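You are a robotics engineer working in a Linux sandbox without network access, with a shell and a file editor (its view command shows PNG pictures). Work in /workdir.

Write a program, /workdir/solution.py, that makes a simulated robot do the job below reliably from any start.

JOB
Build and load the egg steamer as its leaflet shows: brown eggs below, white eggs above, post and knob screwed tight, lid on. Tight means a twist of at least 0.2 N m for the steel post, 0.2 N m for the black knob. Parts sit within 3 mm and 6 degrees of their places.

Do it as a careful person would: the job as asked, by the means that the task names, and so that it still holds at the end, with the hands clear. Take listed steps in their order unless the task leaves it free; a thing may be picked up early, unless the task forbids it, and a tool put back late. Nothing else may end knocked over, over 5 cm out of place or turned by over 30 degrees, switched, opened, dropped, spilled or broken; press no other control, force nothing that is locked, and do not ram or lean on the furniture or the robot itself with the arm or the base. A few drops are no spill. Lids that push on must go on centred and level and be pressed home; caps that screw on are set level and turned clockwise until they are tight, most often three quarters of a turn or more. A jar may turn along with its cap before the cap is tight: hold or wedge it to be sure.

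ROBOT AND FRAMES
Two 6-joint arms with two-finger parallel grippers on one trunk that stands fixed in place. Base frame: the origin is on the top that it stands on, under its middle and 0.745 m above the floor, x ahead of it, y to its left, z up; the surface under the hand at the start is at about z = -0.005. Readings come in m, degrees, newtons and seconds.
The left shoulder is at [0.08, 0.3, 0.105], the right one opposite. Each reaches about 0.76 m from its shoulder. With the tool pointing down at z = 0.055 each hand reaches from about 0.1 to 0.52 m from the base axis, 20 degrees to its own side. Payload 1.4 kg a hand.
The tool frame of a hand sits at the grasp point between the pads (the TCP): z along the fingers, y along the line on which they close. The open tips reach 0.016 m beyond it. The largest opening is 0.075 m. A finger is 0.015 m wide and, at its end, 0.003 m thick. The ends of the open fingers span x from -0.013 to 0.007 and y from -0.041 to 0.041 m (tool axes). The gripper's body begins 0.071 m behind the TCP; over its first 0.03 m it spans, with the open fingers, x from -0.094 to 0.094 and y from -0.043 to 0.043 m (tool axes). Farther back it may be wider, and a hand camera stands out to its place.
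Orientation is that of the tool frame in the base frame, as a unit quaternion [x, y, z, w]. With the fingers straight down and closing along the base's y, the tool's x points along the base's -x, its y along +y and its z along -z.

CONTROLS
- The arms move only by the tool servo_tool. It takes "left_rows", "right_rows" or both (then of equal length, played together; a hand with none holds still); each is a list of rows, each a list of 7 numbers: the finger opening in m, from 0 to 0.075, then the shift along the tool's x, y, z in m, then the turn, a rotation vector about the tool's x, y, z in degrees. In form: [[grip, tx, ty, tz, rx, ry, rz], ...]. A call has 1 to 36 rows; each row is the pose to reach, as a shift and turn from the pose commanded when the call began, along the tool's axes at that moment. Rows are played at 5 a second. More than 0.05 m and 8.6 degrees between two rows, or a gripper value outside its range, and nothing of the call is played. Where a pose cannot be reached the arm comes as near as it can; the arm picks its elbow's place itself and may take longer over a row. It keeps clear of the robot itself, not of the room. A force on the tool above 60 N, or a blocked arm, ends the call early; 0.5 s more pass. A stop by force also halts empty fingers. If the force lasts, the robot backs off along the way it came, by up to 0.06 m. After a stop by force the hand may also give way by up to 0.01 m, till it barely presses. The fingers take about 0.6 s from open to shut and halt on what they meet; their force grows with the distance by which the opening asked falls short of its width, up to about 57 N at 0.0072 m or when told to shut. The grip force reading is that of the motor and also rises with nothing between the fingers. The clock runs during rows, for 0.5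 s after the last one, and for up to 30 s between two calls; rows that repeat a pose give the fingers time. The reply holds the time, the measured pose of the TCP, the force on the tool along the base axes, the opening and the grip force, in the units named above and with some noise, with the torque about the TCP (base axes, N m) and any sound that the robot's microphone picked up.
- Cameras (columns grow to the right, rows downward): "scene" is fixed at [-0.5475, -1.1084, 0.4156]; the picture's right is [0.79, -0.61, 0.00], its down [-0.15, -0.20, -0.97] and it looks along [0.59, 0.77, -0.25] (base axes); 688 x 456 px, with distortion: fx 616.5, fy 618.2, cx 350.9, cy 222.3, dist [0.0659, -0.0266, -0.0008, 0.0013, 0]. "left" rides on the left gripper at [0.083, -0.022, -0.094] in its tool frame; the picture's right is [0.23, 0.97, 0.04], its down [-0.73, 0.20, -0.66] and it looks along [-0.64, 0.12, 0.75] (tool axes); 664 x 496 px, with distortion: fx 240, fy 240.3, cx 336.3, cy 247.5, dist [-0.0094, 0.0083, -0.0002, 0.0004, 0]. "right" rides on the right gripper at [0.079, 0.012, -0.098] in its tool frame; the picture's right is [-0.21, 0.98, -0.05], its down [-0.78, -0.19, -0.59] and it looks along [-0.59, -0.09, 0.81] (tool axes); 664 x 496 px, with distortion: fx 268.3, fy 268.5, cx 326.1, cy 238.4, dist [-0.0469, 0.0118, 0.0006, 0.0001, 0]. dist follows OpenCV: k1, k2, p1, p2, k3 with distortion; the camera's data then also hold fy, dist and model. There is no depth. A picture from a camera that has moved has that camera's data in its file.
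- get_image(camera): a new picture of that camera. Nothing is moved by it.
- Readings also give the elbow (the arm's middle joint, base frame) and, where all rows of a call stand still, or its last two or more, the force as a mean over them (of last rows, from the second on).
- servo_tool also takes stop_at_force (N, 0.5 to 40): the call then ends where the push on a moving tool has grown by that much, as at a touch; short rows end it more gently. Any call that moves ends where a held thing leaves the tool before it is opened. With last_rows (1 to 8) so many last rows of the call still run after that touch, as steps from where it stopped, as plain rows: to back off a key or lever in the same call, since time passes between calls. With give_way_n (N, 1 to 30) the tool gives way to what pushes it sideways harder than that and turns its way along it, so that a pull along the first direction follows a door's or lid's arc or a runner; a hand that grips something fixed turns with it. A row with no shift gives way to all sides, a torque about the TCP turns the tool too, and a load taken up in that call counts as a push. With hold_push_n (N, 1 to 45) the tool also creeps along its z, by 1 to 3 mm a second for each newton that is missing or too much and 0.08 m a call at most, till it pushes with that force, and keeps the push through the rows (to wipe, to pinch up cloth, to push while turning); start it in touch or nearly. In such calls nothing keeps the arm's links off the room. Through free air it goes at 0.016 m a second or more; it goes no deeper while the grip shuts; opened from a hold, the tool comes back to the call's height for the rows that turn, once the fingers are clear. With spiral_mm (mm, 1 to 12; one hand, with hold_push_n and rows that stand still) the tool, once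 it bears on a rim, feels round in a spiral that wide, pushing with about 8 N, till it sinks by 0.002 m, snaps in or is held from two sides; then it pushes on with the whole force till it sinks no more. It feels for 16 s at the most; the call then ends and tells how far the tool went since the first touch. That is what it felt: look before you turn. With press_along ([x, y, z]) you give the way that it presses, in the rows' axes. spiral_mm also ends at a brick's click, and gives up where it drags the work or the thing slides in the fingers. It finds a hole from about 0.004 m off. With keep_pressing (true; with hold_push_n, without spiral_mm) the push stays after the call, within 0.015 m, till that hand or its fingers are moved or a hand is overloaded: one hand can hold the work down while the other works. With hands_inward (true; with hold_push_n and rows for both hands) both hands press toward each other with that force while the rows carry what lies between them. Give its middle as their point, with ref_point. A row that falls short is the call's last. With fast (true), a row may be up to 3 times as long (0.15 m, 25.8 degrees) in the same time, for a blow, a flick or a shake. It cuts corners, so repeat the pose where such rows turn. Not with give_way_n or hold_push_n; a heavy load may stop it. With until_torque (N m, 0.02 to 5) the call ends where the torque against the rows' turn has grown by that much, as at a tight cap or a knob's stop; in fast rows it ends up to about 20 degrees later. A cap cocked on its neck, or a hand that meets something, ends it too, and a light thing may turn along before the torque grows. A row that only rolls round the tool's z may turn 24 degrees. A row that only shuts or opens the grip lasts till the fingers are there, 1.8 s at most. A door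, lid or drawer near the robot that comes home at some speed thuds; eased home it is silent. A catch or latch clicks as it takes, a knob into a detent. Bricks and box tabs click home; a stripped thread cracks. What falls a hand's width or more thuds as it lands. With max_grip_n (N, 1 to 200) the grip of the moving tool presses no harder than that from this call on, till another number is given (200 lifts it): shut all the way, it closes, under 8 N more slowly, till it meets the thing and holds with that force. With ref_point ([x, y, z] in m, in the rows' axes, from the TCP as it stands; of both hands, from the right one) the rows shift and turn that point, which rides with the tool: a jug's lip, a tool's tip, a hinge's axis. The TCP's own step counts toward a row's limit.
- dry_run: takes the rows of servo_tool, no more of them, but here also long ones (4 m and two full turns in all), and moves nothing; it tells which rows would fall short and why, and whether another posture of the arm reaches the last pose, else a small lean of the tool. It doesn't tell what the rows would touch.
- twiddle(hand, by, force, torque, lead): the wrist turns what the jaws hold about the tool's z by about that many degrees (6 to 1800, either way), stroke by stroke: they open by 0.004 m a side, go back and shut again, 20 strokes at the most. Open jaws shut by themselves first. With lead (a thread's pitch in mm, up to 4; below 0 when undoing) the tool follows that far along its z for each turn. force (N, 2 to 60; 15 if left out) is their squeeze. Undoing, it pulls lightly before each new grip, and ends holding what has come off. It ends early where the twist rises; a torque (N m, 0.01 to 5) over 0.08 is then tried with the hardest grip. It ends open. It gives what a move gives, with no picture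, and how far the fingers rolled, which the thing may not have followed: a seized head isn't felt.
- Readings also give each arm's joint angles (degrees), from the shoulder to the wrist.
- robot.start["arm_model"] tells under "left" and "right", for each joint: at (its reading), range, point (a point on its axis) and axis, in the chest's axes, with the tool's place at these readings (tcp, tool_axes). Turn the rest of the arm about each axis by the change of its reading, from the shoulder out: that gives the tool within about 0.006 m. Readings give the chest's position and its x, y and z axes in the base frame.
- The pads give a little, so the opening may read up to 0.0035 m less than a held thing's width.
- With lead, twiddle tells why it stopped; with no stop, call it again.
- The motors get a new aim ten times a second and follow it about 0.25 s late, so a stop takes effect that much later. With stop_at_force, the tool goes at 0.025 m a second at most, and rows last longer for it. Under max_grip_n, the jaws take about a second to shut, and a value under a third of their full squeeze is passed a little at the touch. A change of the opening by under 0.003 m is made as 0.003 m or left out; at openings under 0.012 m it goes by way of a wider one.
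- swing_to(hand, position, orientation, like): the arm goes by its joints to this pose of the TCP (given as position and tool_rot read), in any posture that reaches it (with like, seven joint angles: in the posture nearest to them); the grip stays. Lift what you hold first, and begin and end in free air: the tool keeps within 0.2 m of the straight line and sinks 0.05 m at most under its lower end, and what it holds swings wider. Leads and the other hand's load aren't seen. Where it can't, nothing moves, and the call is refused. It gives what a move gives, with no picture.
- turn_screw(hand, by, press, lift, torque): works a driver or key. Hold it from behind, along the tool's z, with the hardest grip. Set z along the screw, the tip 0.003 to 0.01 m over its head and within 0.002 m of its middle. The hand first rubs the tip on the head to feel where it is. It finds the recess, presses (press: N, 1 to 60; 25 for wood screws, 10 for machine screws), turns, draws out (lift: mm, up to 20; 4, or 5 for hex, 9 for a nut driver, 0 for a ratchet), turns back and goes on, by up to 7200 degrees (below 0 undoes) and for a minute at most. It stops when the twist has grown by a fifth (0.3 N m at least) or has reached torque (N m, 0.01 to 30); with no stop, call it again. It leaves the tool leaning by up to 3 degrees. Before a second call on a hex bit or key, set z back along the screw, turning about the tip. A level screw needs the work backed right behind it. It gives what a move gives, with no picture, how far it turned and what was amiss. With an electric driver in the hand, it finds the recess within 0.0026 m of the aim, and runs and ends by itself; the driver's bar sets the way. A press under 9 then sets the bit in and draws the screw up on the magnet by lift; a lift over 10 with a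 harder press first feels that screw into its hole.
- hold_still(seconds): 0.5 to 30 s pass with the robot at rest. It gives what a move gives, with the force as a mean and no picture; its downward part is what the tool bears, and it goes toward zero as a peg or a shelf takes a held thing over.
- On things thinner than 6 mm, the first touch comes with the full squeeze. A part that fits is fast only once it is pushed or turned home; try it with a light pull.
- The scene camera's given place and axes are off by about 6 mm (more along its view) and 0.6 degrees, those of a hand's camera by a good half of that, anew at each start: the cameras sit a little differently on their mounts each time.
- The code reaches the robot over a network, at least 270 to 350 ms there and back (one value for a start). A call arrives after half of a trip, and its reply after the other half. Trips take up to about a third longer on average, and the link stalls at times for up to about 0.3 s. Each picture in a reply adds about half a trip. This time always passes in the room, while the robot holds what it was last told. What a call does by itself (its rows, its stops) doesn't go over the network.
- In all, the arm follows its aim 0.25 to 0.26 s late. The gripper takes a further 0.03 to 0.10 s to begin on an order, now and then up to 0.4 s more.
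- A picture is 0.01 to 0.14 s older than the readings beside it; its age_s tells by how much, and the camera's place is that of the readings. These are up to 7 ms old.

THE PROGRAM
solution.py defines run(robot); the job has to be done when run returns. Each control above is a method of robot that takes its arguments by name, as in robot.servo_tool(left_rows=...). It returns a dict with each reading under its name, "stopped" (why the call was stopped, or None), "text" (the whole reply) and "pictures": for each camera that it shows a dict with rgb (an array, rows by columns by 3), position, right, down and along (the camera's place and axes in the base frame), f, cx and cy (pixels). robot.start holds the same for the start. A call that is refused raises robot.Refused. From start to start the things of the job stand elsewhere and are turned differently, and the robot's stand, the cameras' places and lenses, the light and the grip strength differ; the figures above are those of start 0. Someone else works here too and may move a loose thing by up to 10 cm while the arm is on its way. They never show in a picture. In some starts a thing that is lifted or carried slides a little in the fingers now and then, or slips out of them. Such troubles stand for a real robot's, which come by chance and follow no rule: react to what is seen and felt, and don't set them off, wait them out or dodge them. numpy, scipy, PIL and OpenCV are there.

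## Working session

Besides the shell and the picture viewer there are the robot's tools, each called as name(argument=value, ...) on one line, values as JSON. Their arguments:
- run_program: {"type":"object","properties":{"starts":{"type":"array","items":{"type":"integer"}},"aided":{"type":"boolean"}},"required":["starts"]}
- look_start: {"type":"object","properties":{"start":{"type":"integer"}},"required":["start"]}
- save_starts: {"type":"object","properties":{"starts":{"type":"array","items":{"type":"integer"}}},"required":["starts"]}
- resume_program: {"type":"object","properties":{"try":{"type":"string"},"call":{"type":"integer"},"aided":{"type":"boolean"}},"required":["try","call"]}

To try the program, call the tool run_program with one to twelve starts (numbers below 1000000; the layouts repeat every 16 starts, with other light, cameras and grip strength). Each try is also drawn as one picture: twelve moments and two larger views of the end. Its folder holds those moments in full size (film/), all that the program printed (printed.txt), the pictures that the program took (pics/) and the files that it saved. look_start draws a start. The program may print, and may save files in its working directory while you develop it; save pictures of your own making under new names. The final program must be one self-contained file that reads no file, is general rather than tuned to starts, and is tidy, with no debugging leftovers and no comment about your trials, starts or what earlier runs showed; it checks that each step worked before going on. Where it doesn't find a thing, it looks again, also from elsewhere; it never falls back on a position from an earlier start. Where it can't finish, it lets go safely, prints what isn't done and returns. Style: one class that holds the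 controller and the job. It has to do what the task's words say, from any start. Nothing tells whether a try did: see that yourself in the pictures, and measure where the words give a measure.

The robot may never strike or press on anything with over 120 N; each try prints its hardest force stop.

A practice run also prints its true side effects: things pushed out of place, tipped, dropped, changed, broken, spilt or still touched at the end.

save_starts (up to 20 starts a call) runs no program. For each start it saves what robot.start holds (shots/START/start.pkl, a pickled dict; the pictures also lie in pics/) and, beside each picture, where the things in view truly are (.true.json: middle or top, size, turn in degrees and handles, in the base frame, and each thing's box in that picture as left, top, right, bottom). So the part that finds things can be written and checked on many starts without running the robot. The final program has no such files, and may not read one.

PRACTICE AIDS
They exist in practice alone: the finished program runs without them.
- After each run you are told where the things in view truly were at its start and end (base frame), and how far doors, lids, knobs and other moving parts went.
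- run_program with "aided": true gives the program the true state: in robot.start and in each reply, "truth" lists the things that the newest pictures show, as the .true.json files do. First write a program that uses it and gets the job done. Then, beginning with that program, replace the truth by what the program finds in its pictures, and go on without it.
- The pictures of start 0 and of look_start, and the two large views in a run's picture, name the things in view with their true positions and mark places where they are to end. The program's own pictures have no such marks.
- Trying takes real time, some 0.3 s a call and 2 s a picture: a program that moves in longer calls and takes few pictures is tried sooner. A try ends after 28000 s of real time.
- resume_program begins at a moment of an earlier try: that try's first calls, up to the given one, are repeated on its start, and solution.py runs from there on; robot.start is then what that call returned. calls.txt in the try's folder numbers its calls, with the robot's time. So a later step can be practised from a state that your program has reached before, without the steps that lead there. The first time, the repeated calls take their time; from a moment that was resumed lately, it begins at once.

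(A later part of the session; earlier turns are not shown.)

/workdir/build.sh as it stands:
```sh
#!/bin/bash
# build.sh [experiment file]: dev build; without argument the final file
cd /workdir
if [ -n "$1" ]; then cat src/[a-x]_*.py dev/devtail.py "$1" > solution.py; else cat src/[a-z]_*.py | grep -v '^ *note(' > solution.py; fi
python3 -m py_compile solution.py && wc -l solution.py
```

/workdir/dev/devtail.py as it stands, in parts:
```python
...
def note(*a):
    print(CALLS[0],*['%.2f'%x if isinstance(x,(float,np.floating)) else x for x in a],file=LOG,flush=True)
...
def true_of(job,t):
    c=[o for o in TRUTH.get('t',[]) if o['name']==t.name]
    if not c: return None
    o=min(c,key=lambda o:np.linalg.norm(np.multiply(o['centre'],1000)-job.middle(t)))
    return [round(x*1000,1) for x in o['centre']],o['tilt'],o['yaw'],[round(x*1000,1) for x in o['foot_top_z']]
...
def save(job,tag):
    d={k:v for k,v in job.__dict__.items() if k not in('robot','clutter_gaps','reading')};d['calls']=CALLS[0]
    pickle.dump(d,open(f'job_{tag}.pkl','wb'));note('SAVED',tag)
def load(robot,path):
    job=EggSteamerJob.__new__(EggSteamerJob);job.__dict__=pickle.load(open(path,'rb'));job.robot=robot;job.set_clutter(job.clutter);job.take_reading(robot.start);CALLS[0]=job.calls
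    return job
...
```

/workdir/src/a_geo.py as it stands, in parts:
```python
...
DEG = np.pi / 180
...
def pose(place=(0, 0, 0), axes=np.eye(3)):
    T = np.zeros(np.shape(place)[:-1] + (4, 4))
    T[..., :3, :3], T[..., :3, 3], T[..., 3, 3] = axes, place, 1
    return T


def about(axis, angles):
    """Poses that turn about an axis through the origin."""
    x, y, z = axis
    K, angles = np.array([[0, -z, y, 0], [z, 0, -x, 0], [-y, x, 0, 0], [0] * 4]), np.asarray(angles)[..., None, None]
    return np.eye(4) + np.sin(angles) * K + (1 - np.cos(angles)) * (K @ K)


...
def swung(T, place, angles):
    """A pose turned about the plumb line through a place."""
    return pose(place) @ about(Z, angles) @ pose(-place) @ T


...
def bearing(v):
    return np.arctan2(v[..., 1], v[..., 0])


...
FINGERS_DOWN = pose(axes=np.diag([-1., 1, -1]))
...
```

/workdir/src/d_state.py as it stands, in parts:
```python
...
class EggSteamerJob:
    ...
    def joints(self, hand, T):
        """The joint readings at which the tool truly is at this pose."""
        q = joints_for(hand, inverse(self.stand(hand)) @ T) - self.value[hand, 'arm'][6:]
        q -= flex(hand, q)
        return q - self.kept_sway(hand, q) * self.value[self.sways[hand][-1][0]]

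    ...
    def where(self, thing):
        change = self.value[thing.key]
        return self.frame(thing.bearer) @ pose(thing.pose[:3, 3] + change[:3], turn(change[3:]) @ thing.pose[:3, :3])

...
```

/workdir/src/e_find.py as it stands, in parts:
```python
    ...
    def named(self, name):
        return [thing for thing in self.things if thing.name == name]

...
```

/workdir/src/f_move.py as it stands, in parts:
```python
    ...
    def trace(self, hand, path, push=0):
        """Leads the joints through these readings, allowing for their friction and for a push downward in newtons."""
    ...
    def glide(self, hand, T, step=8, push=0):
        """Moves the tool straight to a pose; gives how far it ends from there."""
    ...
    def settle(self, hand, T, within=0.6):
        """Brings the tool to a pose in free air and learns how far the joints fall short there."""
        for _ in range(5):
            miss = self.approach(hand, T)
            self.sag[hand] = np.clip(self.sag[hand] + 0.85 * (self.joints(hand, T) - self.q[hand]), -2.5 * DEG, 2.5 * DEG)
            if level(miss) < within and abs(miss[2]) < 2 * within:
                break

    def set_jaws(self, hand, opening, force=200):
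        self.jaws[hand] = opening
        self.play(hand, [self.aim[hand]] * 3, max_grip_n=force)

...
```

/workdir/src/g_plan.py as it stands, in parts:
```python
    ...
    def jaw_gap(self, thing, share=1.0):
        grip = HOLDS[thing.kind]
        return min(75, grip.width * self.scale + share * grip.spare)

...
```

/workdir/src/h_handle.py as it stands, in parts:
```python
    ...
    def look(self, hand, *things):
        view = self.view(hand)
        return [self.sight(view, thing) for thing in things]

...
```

```bash
cd /workdir && cat dev/devtail.py dev/x1.py dev/x2.py dev/x3.py dev/off.py dev/p1.py dev/cache.py dev/mont.py; ls runs | tail -50; ls dev/cache
```

```text
# ---- dev only
import pickle,os,time,sys,traceback
np.set_printoptions(precision=2,suppress=True,linewidth=220)
LOG=open('notes.txt','w');CALLS=[0];TRUTH={};JOB=[None]
def note(*a):
    print(CALLS[0],*['%.2f'%x if isinstance(x,(float,np.floating)) else x for x in a],file=LOG,flush=True)
class Spy:
    def __init__(s,r): s.r=r;s.start=r.start;s.Refused=r.Refused
    def __getattr__(s,n):
        def f(**k):
            CALLS[0]+=1
            r=getattr(s.r,n)(**k);s.last=r
            if r.get('truth'): TRUTH['t']=r['truth']
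            extra={a:b for a,b in r.items() if a not in('text','truth','pictures','time_s') and not a.startswith(('left_','right_','chest','left joints','right joints')) and b}
            if extra: note('EXTRA',n,extra)
            return r
        return f
def true_of(job,t):
    c=[o for o in TRUTH.get('t',[]) if o['name']==t.name]
    if not c: return None
    o=min(c,key=lambda o:np.linalg.norm(np.multiply(o['centre'],1000)-job.middle(t)))
    return [round(x*1000,1) for x in o['centre']],o['tilt'],o['yaw'],[round(x*1000,1) for x in o['foot_top_z']]
def tell(job,*ts):
    for t in ts: note('  est',t.name,job.middle(t),'z0 %.1f tilt %.1f'%(job.where(t)[2,3],tilt(job.where(t))/DEG),'true',true_of(job,t))
def save(job,tag):
    d={k:v for k,v in job.__dict__.items() if k not in('robot','clutter_gaps','reading')};d['calls']=CALLS[0]
    pickle.dump(d,open(f'job_{tag}.pkl','wb'));note('SAVED',tag)
def load(robot,path):
    job=EggSteamerJob.__new__(EggSteamerJob);job.__dict__=pickle.load(open(path,'rb'));job.robot=robot;job.set_clutter(job.clutter);job.take_reading(robot.start);CALLS[0]=job.calls
    return job
def overlay(job,v,k=2,gamma=.8):
    im=cv2.resize((255*(np.asarray(v.picture['rgb'])/255)**gamma).astype(np.uint8),None,fx=k,fy=k,interpolation=cv2.INTER_CUBIC)
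    for t in job.things:
        M=inverse(job.camera(v))@job.where(t);L=job.visible_lines(v,t)(M,job.scale)
        for p in project(v,carry(M,L[:,:3]*job.scale)): cv2.circle(im,tuple((((p+.5)*k-.5)*16).astype(int)),18,(0,255,0),-1,cv2.LINE_AA,4)
    return im if v.camera=='scene' else np.ascontiguousarray(im[::-1,::-1])
_view,_look=EggSteamerJob.view,EggSteamerJob.look
LAST=[None]
def view(s,c):
    LAST[0]=v=_view(s,c);JOB[0]=s
    if c in SIDE:
        d=untwist(inverse(tool_at(c,v.q)@s.mount[c])@v.given)
        if np.abs(d[3:]).max()>.25*DEG: note('CREEP',d[:3],d[3:]/DEG)
    if s.things:
        d={k:x for k,x in s.__dict__.items() if k not in('robot','clutter_gaps','reading','clutter')}
        os.makedirs('st',exist_ok=True);pickle.dump((d,c,getattr(v,'sway',0),TRUTH.get('t')),open('st/%03d.pkl'%CALLS[0],'wb'))
    return v
def look(s,h,*ts,**k):
    r=_look(s,h,*ts,**k);note('look',h,r);tell(s,*ts)
    os.makedirs('ov',exist_ok=True);cv2.imwrite('ov/%03d.jpg'%CALLS[0],overlay(s,LAST[0])[...,::-1])
    return r
EggSteamerJob.view,EggSteamerJob.look=view,look
def run(robot):
    try: experiment(Spy(robot))
    except Exception:
        note(traceback.format_exc());print(traceback.format_exc()[-600:])
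def experiment(robot):
    job=EggSteamerJob(robot);job.survey();save(job,'survey');base=job.base;k=job.scale
    rack=job.named('egg rack')[0];seat=job.seat(rack,base,(0,0,33))
    plan,rack=min([(job.plan(t,job.where(t),seat),t) for t in job.named('egg rack')],key=lambda x:x[0].cost)
    h=plan.hand;job.pick(rack,plan);job.bring_over(h,rack,seat)
    job.look(h,rack,base);job.thread_on(h,rack,seat,24*k)
    job.glide(h,job.tool_for(h,rack,seat,-2),step=5);job.look(h,rack,base)
    job.release(h,rack,seat);job.look(h,base,rack);save(job,'rack')
    post=job.named('steel post')[0];seat=job.seat(post,base,(0,0,48),66)
    plan=job.plan(post,job.where(post),seat);h=plan.hand;note('plan',plan.cost,h,tilt(plan.grasp@FINGERS_DOWN)/DEG)
    job.pick(post,plan);job.bring_over(h,post,seat);job.look(h,post,base)
    job.settle(h,job.tool_for(h,post,seat,13*k));job.look(h,post,base);job.settle(h,job.tool_for(h,post,seat,12*k));save(job,'over')
    for z in(7,4,1):
        job.approach(h,job.tool_for(h,post,seat,z*k));tell(job,post,base)
    job.look(h,post,base);save(job,'on')
def experiment(robot):
    job=EggSteamerJob(robot);D=[]
    for h,P in(('right',(30,250,140,20,8)),('left',(10,380,140,-20,20))):
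        job.rest(h);job.travel(h,posture(h,*P));a0=job.aim[h].copy();S=[]
        seq=list(np.arange(1,9)*.15)+list(1.2-np.arange(1,25)*.1)+list(-1.2+np.arange(1,13)*.2)
        for d in seq:
            job.play(h,[a0+d*DEG]);S.append((d,(job.q[h]-a0)/DEG))
        for d in(0,.3,-.2,.1,0):
            job.play(h,[a0+(d+(-1)**i*x)*DEG for i,x in enumerate(np.linspace(1.3,0,12))]);S.append((d,(job.q[h]-a0)/DEG))
        job.command('hold_still',seconds=3);S.append((d,(job.q[h]-a0)/DEG))
        D.append(S)
    pickle.dump(D,open('steps.pkl','wb'))
def experiment(robot):
    job=load(robot,'/workdir/runs/013_start8/job_end.pkl');base=job.base;k=job.scale;h='right'
    post=job.named('steel post')[0];rack=[t for t in job.named('egg rack') if t.bearer is base][0]
    ax=job.where(base)[:3,3];t=job.tool(h);tool=pose((*ax[:2],92))@about(Z,bearing(-t[:3,0]))@FINGERS_DOWN
    job.settle(h,tool);a=0
    def turn_by(d,push):
        nonlocal a
        job.trace(h,job.joints(h,swung(tool,ax,-(a+np.arange(1,3)*d/2)*DEG)),push);a+=d
        r=job.reading;note('turn',a,push,'z %.1f'%job.tool(h)[2,3],'lag',(job.aim[h]-job.q[h])/DEG,'F',r[h+'_contact_force'],'T',r[h+'_ft_torque'],true_of(job,post)[2:],true_of(job,base)[::2],true_of(job,rack)[2])
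    for stroke in range(10):
        job.set_jaws(h,0,60);a=0
        for i in range(8):
            turn_by(12,3)
            if abs(true_of(job,base)[2]+19)>10: break
        else:
            job.set_jaws(h,job.jaw_gap(post,.6));job.trace(h,job.joints(h,swung(tool,ax,np.linspace(-a,0,16)[1:]*DEG)))
            continue
        break
    save(job,'snug')
    for push in(3,8,8,14,14,20,20,30,30): turn_by(7,push)
    job.set_jaws(h,job.jaw_gap(post,.6));job.look(h,base,post);save(job,'end')
"offline harness"
import pickle,glob,sys,time,os
for f in sorted(glob.glob('/workdir/src/[a-c]_*.py')): exec(open(f).read())
exec(''.join(open(f).read() for f in sorted(glob.glob('/workdir/src/[d-x]_*.py'))))
if not hasattr(EggSteamerJob,'start_motion'): EggSteamerJob.start_motion=lambda s:None
np.set_printoptions(precision=2,suppress=True,linewidth=200)
def show(ims,cols=2,fn='/workdir/dev/m.png',sc=1):
    h=max(i.shape[0] for i in ims);w=max(i.shape[1] for i in ims);W=np.zeros((h*((len(ims)+cols-1)//cols),w*cols,3),np.uint8)
    for i,im in enumerate(ims): W[i//cols*h:i//cols*h+im.shape[0],i%cols*w:i%cols*w+im.shape[1]]=im
    cv2.imwrite(fn,cv2.resize(W[...,::-1],None,fx=sc,fy=sc,interpolation=cv2.INTER_AREA))
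KIND={'steamer base':'base','egg rack':'rack','glass collar':'collar','glass lid':'lid','brown egg':'egg','white egg':'egg','black knob':'knob','steel post':'post'}
RUNS=sorted([f.split('/')[-2] for f in glob.glob('/workdir/runs/00[789]_*/log.pkl')],key=lambda r:int(r.split('start')[1]))
def replay(run):
    st,log=pickle.load(open(f'/workdir/runs/{run}/log.pkl','rb'))
    rb=SimpleNamespace(start=st);job=EggSteamerJob(rb);V=[];truth={}
    def gen():
        for n,k,r,cmd in log:
            if 'left_position' in r: job.take_reading(r)
            for c in r['pictures']:
                rb.get_image=lambda camera:r
                v=job.view(c);v.truth=r.get('truth') or [];yield v
    return job,gen()
def alltruth(V):
    T=[]
    for v in V[::-1]:
        for o in v.truth:
            if o['name'] in KIND and not any(p['name']==o['name'] and np.hypot(*np.subtract(p['centre'],o['centre'])[:2])<.02 for p in T): T.append(o)
    return T
def overlay(job,v,k=1,things=None,gamma=.8):
    im=cv2.resize((255*(np.asarray(v.picture['rgb'])/255)**gamma).astype(np.uint8),None,fx=k,fy=k,interpolation=cv2.INTER_CUBIC)
    cs=cv2.findContours(cv2.resize(v.free.astype(np.uint8),None,fx=k,fy=k),cv2.RETR_LIST,cv2.CHAIN_APPROX_NONE)[0];cv2.drawContours(im,cs,-1,(0,90,255),1)
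    for t in job.things if things is None else things:
        M=inverse(job.camera(v))@job.where(t);L=job.visible_lines(v,t)(M,job.scale)
        for p in project(v,carry(M,L[:,:3]*job.scale)): cv2.circle(im,tuple((((p+.5)*k-.5)*16).astype(int)),14,(0,255,0),-1,cv2.LINE_AA,4)
    return im if v.camera=='scene' else np.ascontiguousarray(im[::-1,::-1])
VERB=[1]
def note(*a):
    if VERB[0]: print(*['%.2f'%x if isinstance(x,(float,np.floating)) else x for x in a])
def prep(run):
    job,V=replay(run);V=list(V);T=alltruth(V);job.S=[v for v in V if v.camera=='scene'];V=[v for v in V if v.camera!='scene']
    for h in SIDE:
        for w in(75,0): job.sight_fingers([v for v in V if v.camera==h and abs(v.opening-w)<1])
    for v in V: v.free=gripper_mask(v,job.lens_mount(v.camera),v.opening)
    return job,V,T
def cached(s):
    job=EggSteamerJob.__new__(EggSteamerJob);job.__dict__=pickle.load(open(f'/workdir/dev/cache/{s}.pkl','rb'));job.set_clutter(job.clutter)
    for h in SIDE: job.q[h]=posture(h,*PARKED);job.aim[h]=job.q[h]
    return job
from off import *
for s in sys.argv[1:]:
    job=cached(s);k=job.scale;base=job.named('steamer base')[0];t0=time.time()
    seq=[('egg rack',(0,0,32),90),('steel post',(0,0,47),75)]+[('brown egg',(36.4*np.cos(a),36.4*np.sin(a),49.5),90) for a in np.arange(3)*120*DEG]+[('glass collar',(0,0,31),90),('egg rack',(0,0,99),90),('black knob',(0,0,114),20)]+[('white egg',(36.4*np.cos(a),36.4*np.sin(a),116.5),90) for a in np.arange(3)*120*DEG]+[('glass lid',(0,0,99),90)]
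    out=[]
    for name,p,lean in seq:
        kind=KIND[name];seat=SimpleNamespace(bearer=base,pose=pose(np.multiply(p,k)),lift=HOLDS[kind].entry*k,lean=lean*DEG)
        P=[(job.plan(t,job.where(t),seat),t) for t in job.named(name) if t.bearer=='table']
        pl,t=min(P,key=lambda x:x[0].cost)
        if np.isfinite(pl.cost): out.append('%s%s%3d/%4.1f'%(kind[0],pl.hand[0].upper(),round(np.arctan2(-pl.grasp[2,0],-pl.grasp[2,2])/DEG),pl.cost))
        else: out.append('%s--%s   '%(kind[0],''.join('%2d'%len(job.grasps(h,t,job.where(t))) for h in SIDE)))
        job.put(t,base,job.where(base)@seat.pose,spread(.1,.1))
    print('%2s'%s,' '.join(out),'%.0fs'%(time.time()-t0))
import off
from off import *
off.KEPT_VIEWS=40
os.makedirs('cache',exist_ok=True)
for run in sys.argv[1:]:
    t=time.time();job,V,T=prep(run);V=V[:16]
    b=job.find_base(V);tb=[o for o in T if o['name']=='steamer base']
    miss=job.seek_missing(V)
    for o in T:
        if o['name'] in miss and not job.taken(np.multiply(o['centre'][:2],1000)):
            k=KIND[o['name']];ly=k=='post';R=rest_poses(k,ly)[0];R[:3,3]*=job.scale
            job.things.append(job.new_thing(o['name'],pose((*np.multiply(o['centre'][:2],1000),job.table))@about(Z,o['yaw']*DEG)@R,resting_spread(k,ly)))
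    job.map_clutter(V)
    print('RES',run,miss,'yaw',bearing(job.where(b)[:3,0])/DEG,tb and tb[0]['yaw'],[int(tilt(job.where(t))/DEG) for t in job.things if t.kind=='egg'],[o['tilt'] for o in T if KIND[o['name']]=='egg'])
    im=cv2.applyColorMap((np.sqrt(job.clutter/280)*255).astype(np.uint8),cv2.COLORMAP_VIRIDIS)[...,::-1].copy()
    px=lambda p:(int((p[1]+750)/3),int((p[0]+150)/3))
    for t in job.things: cv2.circle(im,px(job.middle(t)),int(EXTENT[t.kind]/3),(255,255,255))
    for o in {o['name']:o for v in V+job.S for o in v.truth if o['name'] not in KIND}.values():
        if o['size'][0]<.45: cv2.polylines(im,[np.array([px(p) for p in cv2.boxPoints((tuple(np.multiply(o['centre'][:2],1000)),tuple(np.multiply(o['size'][:2],1000)),o['yaw']))])],1,(255,0,0))
    cv2.imwrite(f'/tmp/{run}.png',im[::-1,::-1,::-1])
    del job.S,job.robot,job.clutter_gaps;job.reading={}
    pickle.dump(job.__dict__,open(f'cache/{run.split("start")[1]}.pkl','wb'))
import sys
from PIL import Image, ImageDraw
# mont.py out cols scale rot files...
out,cols,sc,rot=sys.argv[1],int(sys.argv[2]),float(sys.argv[3]),int(sys.argv[4]); fs=sys.argv[5:]
ims=[]
for f in fs:
    crop=None
    if ':' in f: f,c=f.split(':'); crop=tuple(map(int,c.split(',')))
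    im=Image.open(f).convert('RGB')
    if crop: im=im.crop(crop)
    im=im.rotate(rot); im=im.resize((int(im.width*sc),int(im.height*sc)),Image.LANCZOS)
    ImageDraw.Draw(im).text((3,3),'/'.join(f.split('/')[-3::2]),fill=(255,255,0)); ims.append(im)
w=max(i.width for i in ims);h=max(i.height for i in ims)
W=Image.new('RGB',(w*cols,h*((len(ims)+cols-1)//cols)))
for i,im in enumerate(ims): W.paste(im,((i%cols)*w,(i//cols)*h))
W.save(out)
002_start10
003_start0
004_start15
005_start15
007_start0
007_start14
007_start19
007_start8
008_start9
009_start1
009_start10
009_start11
009_start12
009_start13
009_start2
009_start3
009_start31
009_start4
009_start5
009_start6
009_start7
010_start1
010_start4
010_start8
011_start10
011_start26
011_start42
012_start1
012_start4
012_start8
013_start8
014_start8
0.pkl
1.pkl
10.pkl
11.pkl
12.pkl
13.pkl
14.pkl
19.pkl
2.pkl
3.pkl
31.pkl
4.pkl
5.pkl
6.pkl
7.pkl
8.pkl
9.pkl
```

View /workdir/start0/pics/000_scene.png

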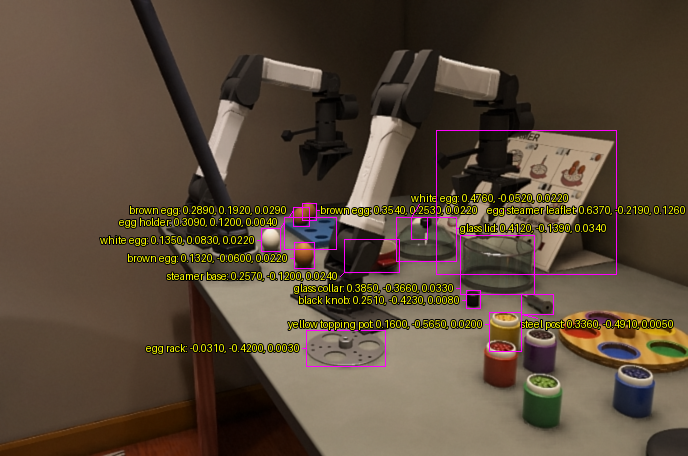

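```bash
cd /workdir && ls runs/014_start8 runs/014_start8/film runs/012_start8/ov; cat runs/014_start8/printed.txt | cut -c1-250 | head -30; tail -22 runs/014_start8/notes.txt | cut -c1-260
```

```text
runs/012_start8/ov:
042.jpg
044.jpg
048.jpg
050.jpg
052.jpg
056.jpg
059.jpg
061.jpg
064.jpg
068.jpg
071.jpg
076.jpg
083.jpg

runs/014_start8:
calls.txt
film
film.png
job_end.pkl
job_snug.pkl
notes.txt
ov
pics
printed.txt
solution.py
st

runs/014_start8/film:
00_194s.png
01_206s.png
02_218s.png
03_249s.png
04_266s.png
05_282s.png
06_299s.png
07_316s.png
08_334s.png
09_372s.png
10_392s.png
11_408s.png
172 turn 36 3 z 91.3 lag [-0.52  1.03  0.13 -0.64 -0.56  2.05] F [-1.1, -2.4, 1.2] T [0.0, 0.0, 0.29] (143.0, [47.0, 124.0]) ([238.0, -106.0, 28.0], -21.0) -22.00
173 turn 48 3 z 91.4 lag [-0.48  0.99  0.21 -0.53 -0.64  1.78] F [1.2, -1.3, 3.4] T [0.01, 0.15, 0.29] (132.0, [47.0, 124.0]) ([238.0, -106.0, 28.0], -32.0) -32.00
173 SAVED snug
174 turn 55 3 z 91.2 lag [-0.62  1.19 -0.07  0.04 -0.66  1.54] F [-0.4, -0.7, 0.6] T [0.07, 0.01, 0.25] (127.0, [47.0, 124.0]) ([237.0, -107.0, 28.0], -37.0) -37.00
175 turn 62 8 z 90.6 lag [-0.59  1.79  0.83 -0.99 -0.72  1.39] F [-3.1, -2.6, 5.8] T [-0.02, -0.16, 0.24] (127.0, [47.0, 124.0]) ([237.0, -107.0, 28.0], -37.0) -37.00
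176 turn 69 8 z 90.4 lag [-0.55  1.8   0.78 -0.96 -0.61  1.12] F [-0.7, -1.1, 5.5] T [-0.04, 0.06, 0.2] (127.0, [47.0, 124.0]) ([237.0, -107.0, 28.0], -37.0) -37.00
177 turn 76 14 z 89.5 lag [-0.68  2.67  1.69 -1.99 -0.37  2.  ] F [-1.2, -1.8, 11.1] T [-0.02, 0.06, 0.25] (126.0, [47.0, 124.0]) ([237.0, -107.0, 28.0], -37.0) -37.00
178 turn 83 14 z 89.2 lag [-0.6   2.52  1.79 -1.98 -0.    1.66] F [1.7, 2.9, 12.0] T [-0.1, 0.02, 0.29] (126.0, [47.0, 124.0]) ([237.0, -107.0, 28.0], -37.0) -37.00
179 turn 90 20 z 88.2 lag [-0.52  2.46  2.62 -2.75  0.7   1.02] F [1.6, 2.4, 15.4] T [-0.15, -0.03, 0.13] (126.0, [47.0, 124.0]) ([237.0, -107.0, 28.0], -37.0) -37.00
180 turn 97 20 z 87.7 lag [-0.59  2.06  2.91 -2.84  1.1   1.32] F [-0.6, 0.4, 13.3] T [0.01, 0.06, 0.25] (126.0, [47.0, 124.0]) ([237.0, -107.0, 28.0], -37.0) -38.00
181 turn 104 30 z 84.0 lag [-0.6   4.22  4.08 -3.14  2.54  1.06] F [2.1, 3.6, 24.6] T [-0.16, 0.09, 0.17] (126.0, [47.0, 124.0]) ([237.0, -107.0, 28.0], -37.0) -38.00
182 turn 111 30 z 83.9 lag [-0.45  3.74  3.78 -2.88  3.32  0.77] F [0.1, 2.4, 22.5] T [-0.07, 0.02, 0.09] (126.0, [47.0, 124.0]) ([237.0, -107.0, 28.0], -37.0) -38.00
184  sight steamer base 0.30 0.65 0.45 1.20
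184  sight steamer base 2.50 0.65 0.45 0.46
184  sight steamer base 8 0.65 0.45 0.32
184  sight steel post 0.30 0.37 0.78 0.70
184  sight steel post 2.50 0.40 0.78 0.42
184  sight steel post 8 0.55 0.73 1.32
184 look right [True, False]
184   est steamer base [ 237.19 -108.26   18.15] z0 -1.9 tilt 0.0 true ([237.0, -107.0, 28.0], 0, -37.0, [-1.0, 57.0])
184   est steel post [ 237.29 -108.57   82.15] z0 47.0 tilt 1.1 true ([237.0, -107.0, 85.0], 0, 126.0, [47.0, 124.0])
184 SAVED end
```

View /workdir/runs/014_start8/film.png

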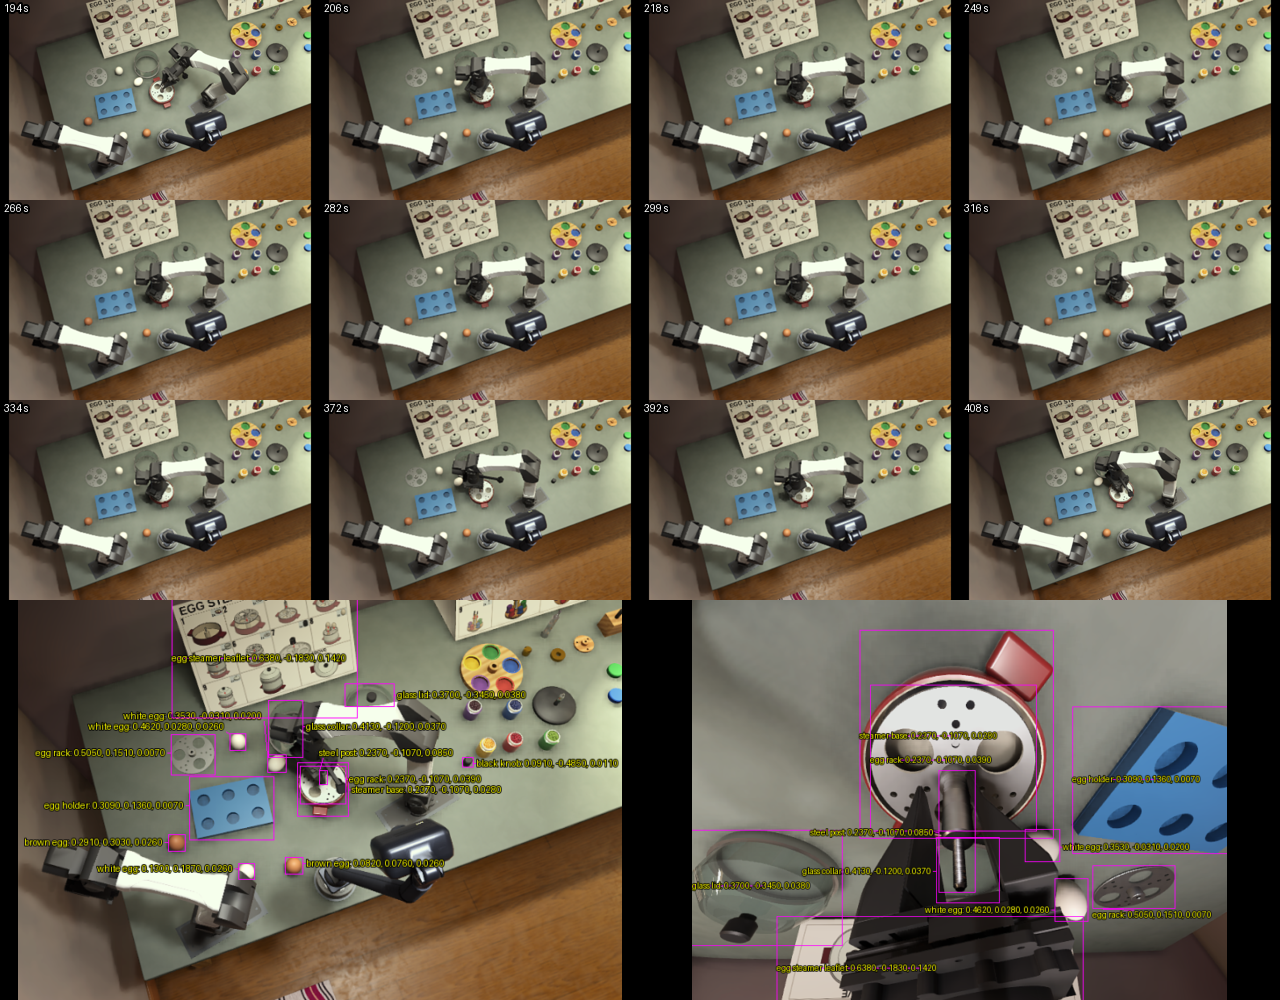

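```bash
cd /workdir && cat > dev/x3.py <<'E'
def experiment(robot):
    job=load(robot,'/workdir/runs/014_start8/job_end.pkl');base=job.base;k=job.scale;h='right'
    post=job.named('steel post')[0];rack=[t for t in job.named('egg rack') if t.bearer is base][0]
    ax=job.where(base)[:3,3];t=job.tool(h);yaw=bearing(-t[:3,0])+80*DEG
    def rep(tag):
        r=job.reading;note(tag,'z %.1f'%job.tool(h)[2,3],'lag6 %.2f'%((job.aim[h]-job.q[h])/DEG)[5],'F',r[h+'_contact_force'],'T',r[h+'_ft_torque'][2],'G',r[h+'_grip_force'],job.opening[h],'rel',true_of(job,post)[2]-true_of(job,base)[2],'base',true_of(job,base)[::2])
    for z,force in((92,60),(92,200),(75,200),(58,200)):
        tool=pose((*ax[:2],z))@about(Z,yaw)@FINGERS_DOWN
        job.glide(h,tool);job.settle(h,tool);job.set_jaws(h,0,force);rep('shut %d %d'%(z,force));a=0
        for i in range(5):
            job.trace(h,job.joints(h,swung(tool,ax,-(a+np.arange(1,3)*4)*DEG)),9);a+=8;rep('turn %d'%a)
        job.set_jaws(h,job.jaw_gap(post,.8));rep('open')
    job.look(h,base,post);save(job,'end')
E
./build.sh dev/x3.py
```

```text
1434 solution.py
```

resume_program(try="014_start8", call=184, aided=true)

```text
start 8: the program ran to its end; ended at 482 s after 44 calls; force stops 0; side effects: steamer post is still touched; picture: runs/015_start8/film.png
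truly, at the start (base frame, m): steamer base middle [0.234, -0.109, 0.028], turned -11.0 degrees; egg rack middle [0.211, -0.343, 0.007], turned -93.0 degrees; glass collar middle [0.413, -0.12, 0.037], turned 97.0 degrees; egg rack middle [0.505, 0.151, 0.007], turned -86.0 degrees; glass lid middle [0.37, -0.345, 0.038], turned -122.0 degrees; brown egg middle [0.291, 0.303, 0.026], turned -98.0 degrees; brown egg middle [0.082, 0.076, 0.026], turned 3.0 degrees; brown egg middle [0.265, 0.401, 0.02], turned -103.0 degrees; white egg middle [0.462, 0.028, 0.026], turned -114.0 degrees; white egg middle [0.353, -0.031, 0.02], turned -155.0 degrees; white egg middle [0.13, 0.187, 0.026], turned 11.0 degrees; steel post middle [0.264, -0.486, 0.008], turned -37.0 degrees; black knob middle [0.091, -0.485, 0.011], turned -176.0 degrees; egg holder middle [0.309, 0.136, 0.007], turned -108.0 degrees; egg steamer leaflet middle [0.638, -0.183, 0.142], turned -101.0 degrees; purple topping pot middle [0.21, -0.587, 0.024], turned 103.0 degrees
truly, at the end (base frame, m): steamer base middle [0.235, -0.107, 0.028], turned -70.0 degrees; egg rack middle [0.235, -0.107, 0.039], turned -71.0 degrees; glass collar middle [0.413, -0.12, 0.037], turned 97.0 degrees; egg rack middle [0.505, 0.151, 0.007], turned -86.0 degrees; glass lid middle [0.37, -0.345, 0.038], turned -122.0 degrees; brown egg middle [0.291, 0.303, 0.026], turned -98.0 degrees; brown egg middle [0.082, 0.076, 0.026], turned 3.0 degrees; brown egg middle [0.265, 0.401, 0.02], turned -103.0 degrees; white egg middle [0.462, 0.028, 0.026], turned -114.0 degrees; white egg middle [0.353, -0.031, 0.02], turned -155.0 degrees; white egg middle [0.13, 0.187, 0.026], turned 11.0 degrees; steel post middle [0.235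, -0.107, 0.085], turned 87.0 degrees; black knob middle [0.091, -0.485, 0.011], turned -176.0 degrees; egg holder middle [0.309, 0.136, 0.007], turned -108.0 degrees; egg steamer leaflet middle [0.638, -0.183, 0.142], turned -101.0 degrees
```

```bash
cd /workdir && grep -E 'shut|turn|open' runs/015_start8/notes.txt | cut -c1-200
```

```text
187 shut 92 60 z 91.5 lag6 -0.62 F [-0.6, 0.8, 3.2] T -0.01 G 56.70 16.10 rel 163.00 base ([237.0, -107.0, 28.0], -37.0)
188 turn 8 z 90.5 lag6 1.99 F [-2.1, -1.8, 6.9] T 0.29 G 55.90 16.10 rel 163.00 base ([237.0, -107.0, 28.0], -37.0)
189 turn 16 z 89.9 lag6 1.29 F [-1.5, -0.9, 6.0] T 0.18 G 56.60 16.10 rel 163.00 base ([237.0, -107.0, 28.0], -37.0)
190 turn 24 z 89.7 lag6 1.92 F [-2.0, -2.9, 5.7] T 0.27 G 54.80 16.10 rel 162.00 base ([237.0, -107.0, 28.0], -37.0)
191 turn 32 z 89.5 lag6 1.94 F [-0.5, -0.7, 6.8] T 0.25 G 56.60 16.10 rel 162.00 base ([237.0, -107.0, 28.0], -37.0)
192 turn 40 z 89.3 lag6 1.32 F [-3.5, -3.7, 5.8] T 0.19 G 55.90 16.10 rel 162.00 base ([237.0, -107.0, 28.0], -37.0)
193 open z 89.9 lag6 1.36 F [0.2, -0.1, 0.7] T 0.02 G 0.00 35.00 rel 162.00 base ([237.0, -107.0, 28.0], -37.0)
200 shut 92 200 z 91.6 lag6 -0.49 F [-0.3, 0.2, 4.5] T -0.02 G 55.70 16.10 rel 162.00 base ([237.0, -107.0, 28.0], -37.0)
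201 turn 8 z 90.6 lag6 1.57 F [-2.6, -2.4, 7.1] T 0.29 G 56.50 16.10 rel 162.00 base ([237.0, -107.0, 28.0], -37.0)
202 turn 16 z 90.2 lag6 1.02 F [-3.0, -0.8, 7.6] T 0.12 G 55.80 16.10 rel 162.00 base ([237.0, -107.0, 28.0], -37.0)
203 turn 24 z 90.0 lag6 1.61 F [-2.6, -2.0, 5.2] T 0.28 G 55.90 16.10 rel 162.00 base ([237.0, -107.0, 28.0], -37.0)
204 turn 32 z 89.4 lag6 2.03 F [-2.0, -1.4, 5.2] T 0.25 G 56.40 16.10 rel 162.00 base ([237.0, -107.0, 28.0], -37.0)
205 turn 40 z 89.3 lag6 1.28 F [-1.7, -0.9, 5.5] T 0.18 G 56.20 16.10 rel 162.00 base ([237.0, -107.0, 28.0], -37.0)
206 open z 90.1 lag6 1.33 F [-0.4, 1.2, -0.2] T 0.02 G 0.10 35.10 rel 162.00 base ([237.0, -107.0, 28.0], -37.0)
210 shut 75 200 z 75.2 lag6 -0.46 F [-0.7, -0.6, 1.3] T -0.04 G 56.00 16.00 rel 162.00 base ([237.0, -107.0, 28.0], -37.0)
211 turn 8 z 74.1 lag6 1.81 F [-3.2, -2.0, 7.7] T 0.28 G 55.50 16.10 rel 162.00 base ([237.0, -107.0, 28.0], -37.0)
212 turn 16 z 74.0 lag6 1.27 F [-1.6, -1.8, 7.8] T 0.13 G 56.10 16.00 rel 161.00 base ([237.0, -107.0, 28.0], -37.0)
213 turn 24 z 73.7 lag6 1.68 F [-3.9, -3.8, 7.6] T 0.27 G 56.50 16.00 rel 161.00 base ([237.0, -107.0, 28.0], -37.0)
214 turn 32 z 73.8 lag6 1.87 F [-1.5, 0.4, 8.6] T 0.29 G 55.70 16.10 rel 161.00 base ([237.0, -107.0, 28.0], -37.0)
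215 turn 40 z 74.1 lag6 1.38 F [-2.6, 1.0, 6.4] T 0.15 G 56.40 16.10 rel 161.00 base ([237.0, -107.0, 28.0], -37.0)
216 open z 75.0 lag6 1.45 F [0.2, -0.5, 0.5] T 0.00 G 0.00 35.10 rel 161.00 base ([237.0, -107.0, 28.0], -37.0)
221 shut 58 200 z 58.2 lag6 0.13 F [-0.3, 1.1, 3.0] T 0.03 G 56.20 21.70 rel 161.00 base ([237.0, -107.0, 28.0], -37.0)
222 turn 8 z 57.4 lag6 2.47 F [-1.3, -4.1, 7.8] T 0.42 G 56.40 21.70 rel 160.00 base ([237.0, -106.0, 28.0], -41.0)
223 turn 16 z 57.4 lag6 2.72 F [-1.1, -0.2, 9.5] T 0.39 G 56.00 21.70 rel 159.00 base ([236.0, -106.0, 28.0], -48.0)
224 turn 24 z 57.4 lag6 2.73 F [-1.4, -1.8, 7.9] T 0.37 G 56.00 21.70 rel 158.00 base ([236.0, -107.0, 28.0], -55.0)
225 turn 32 z 57.5 lag6 2.57 F [-2.6, -2.0, 7.1] T 0.37 G 56.20 21.70 rel 157.00 base ([236.0, -107.0, 28.0], -62.0)
226 turn 40 z 57.4 lag6 2.55 F [-2.8, -2.7, 8.0] T 0.41 G 55.70 21.70 rel 157.00 base ([235.0, -107.0, 28.0], -70.0)
227 open z 57.5 lag6 0.73 F [-2.3, -0.4, 8.1] T 0.06 G 0.00 34.70 rel 157.00 base ([235.0, -107.0, 28.0], -70.0)
```

```bash
cd /workdir && ls runs runs/00[1-5]*/pics | head -90 | tr '\n' ' '; ls *.png dev/*.png /tmp/*.png 2>/dev/null | tr '\n' ' '; cat shots/0/pics/*scene*.true.json | head -c 900
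```

```text
runs: 002_start10 003_start0 004_start15 005_start15 007_start0 007_start14 007_start19 007_start8 008_start9 009_start1 009_start10 009_start11 009_start12 009_start13 009_start2 009_start3 009_start31 009_start4 009_start5 009_start6 009_start7 010_start1 010_start4 010_start8 011_start10 011_start26 011_start42 012_start1 012_start4 012_start8 013_start8 014_start8 015_start8  runs/002_start10/pics: 000_left.json 000_left.png 000_right.json 000_right.png 000_scene.json 000_scene.png  runs/003_start0/pics: 000_left.json 000_left.png 000_right.json 000_right.png 000_scene.json 000_scene.png 002_right.json 002_right.png 004_right.json 004_right.png 007_right.json 007_right.png 009_right.json 009_right.png 012_right.json 012_right.png 014_right.json 014_right.png 017_right.json 017_right.png 018_scene.json 018_scene.png  runs/004_start15/pics: 000_left.json 000_left.png 000_right.json 000_right.png 000_scene.json 000_scene.png  runs/005_start15/pics: 000_left.json 000_left.png 000_right.json 000_right.png 000_scene.json 000_scene.png 003_right.json 003_right.png 006_right.json 006_right.png 008_right.json 008_right.png 011_right.json 011_right.png /tmp/007_start0.png /tmp/007_start14.png /tmp/007_start19.png /tmp/007_start8.png /tmp/008_start9.png /tmp/009_start1.png /tmp/009_start10.png /tmp/009_start11.png /tmp/009_start12.png /tmp/009_start13.png /tmp/009_start2.png /tmp/009_start3.png /tmp/009_start31.png /tmp/009_start4.png /tmp/009_start5.png /tmp/009_start6.png /tmp/009_start7.png dev/m.png dev/scenes0.png dev/scenes1.png {"time_s": 0.0, "things": [{"name": "steamer base", "centre": [0.257, -0.12, 0.024], "size": [0.179, 0.133, 0.057], "yaw": -97.0, "tilt": 0, "foot_top_z": [-0.005, 0.053], "box": [344, 239, 399, 272]}, {"name": "egg rack", "centre": [-0.031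, -0.42, 0.003], "size": [0.12, 0.12, 0.015], "yaw": 178.0, "tilt": 0, "foot_top_z": [-0.005, 0.011], "box": [306, 330, 385, 366]}, {"name": "glass collar", "centre": [0.385, -0.366, 0.033], "size": [0.142, 0.142, 0.075], "yaw": 71.0, "tilt": 0, "foot_top_z": [-0.005, 0.071], "box": [460, 235, 534, 294]}, {"name": "egg rack", "centre": [0.489, 0.176, 0.003], "size": [0.12, 0.12, 0.015], "yaw": 0.0, "tilt": 0, "foot_top_z": [-0.005, 0.011]}, {"name": "glass lid", "centre": [0.412, -0.139, 0.034], "size": [0.142, 0.142, 0.078], "yaw": -102.0, "tilt": 0, "foot_top_z": [-0.005, 0.073], "box": [396, 217, 456, 261]}, {"name": "brown egg", "centre": [0.289, 0
```

```bash
cd /workdir && python3 dev/mont.py dev/m.png 3 0.8 180 runs/003_start0/pics/00[2479]_right.png runs/003_start0/pics/01[24]_right.png
```

```text
(no output)
```

View /workdir/dev/m.png

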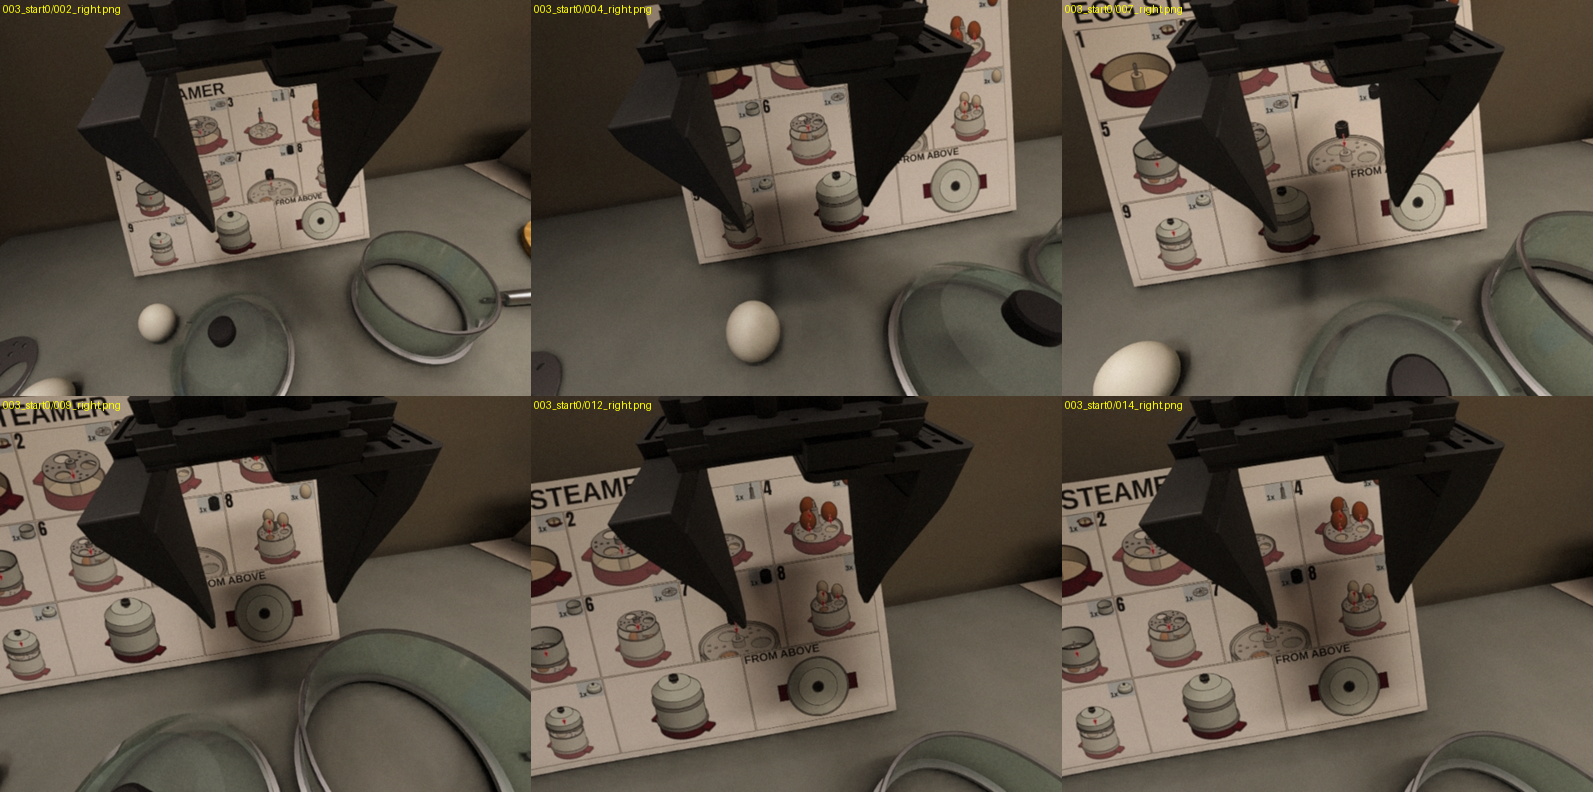

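```bash
cd /workdir && python3 - <<'E'
from PIL import Image
def c(f,x,y,r=48):
    im=Image.open(f'runs/003_start0/pics/{f}_right.png').convert('RGB').rotate(180)
    x/=.8;y/=.8
    return im.crop((int(x-r),int(y-r),int(x+r),int(y+r))).resize((480,480),Image.BICUBIC).point(lambda v:min(255,int(255*(v/200)**.8)))
L=[c('012',598-531,555-397,55),c('012',818-531,525-397),c('012',832-531,607-397),c('009',75,482-397,55),c('009',277,535-397),c('012',640-531,640-397)]
W=Image.new('RGB',(1440,960))
for i,im in enumerate(L): W.paste(im,(i%3*480,i//3*480))
W.save('dev/m.png')
E
```

```text
(no output)
```

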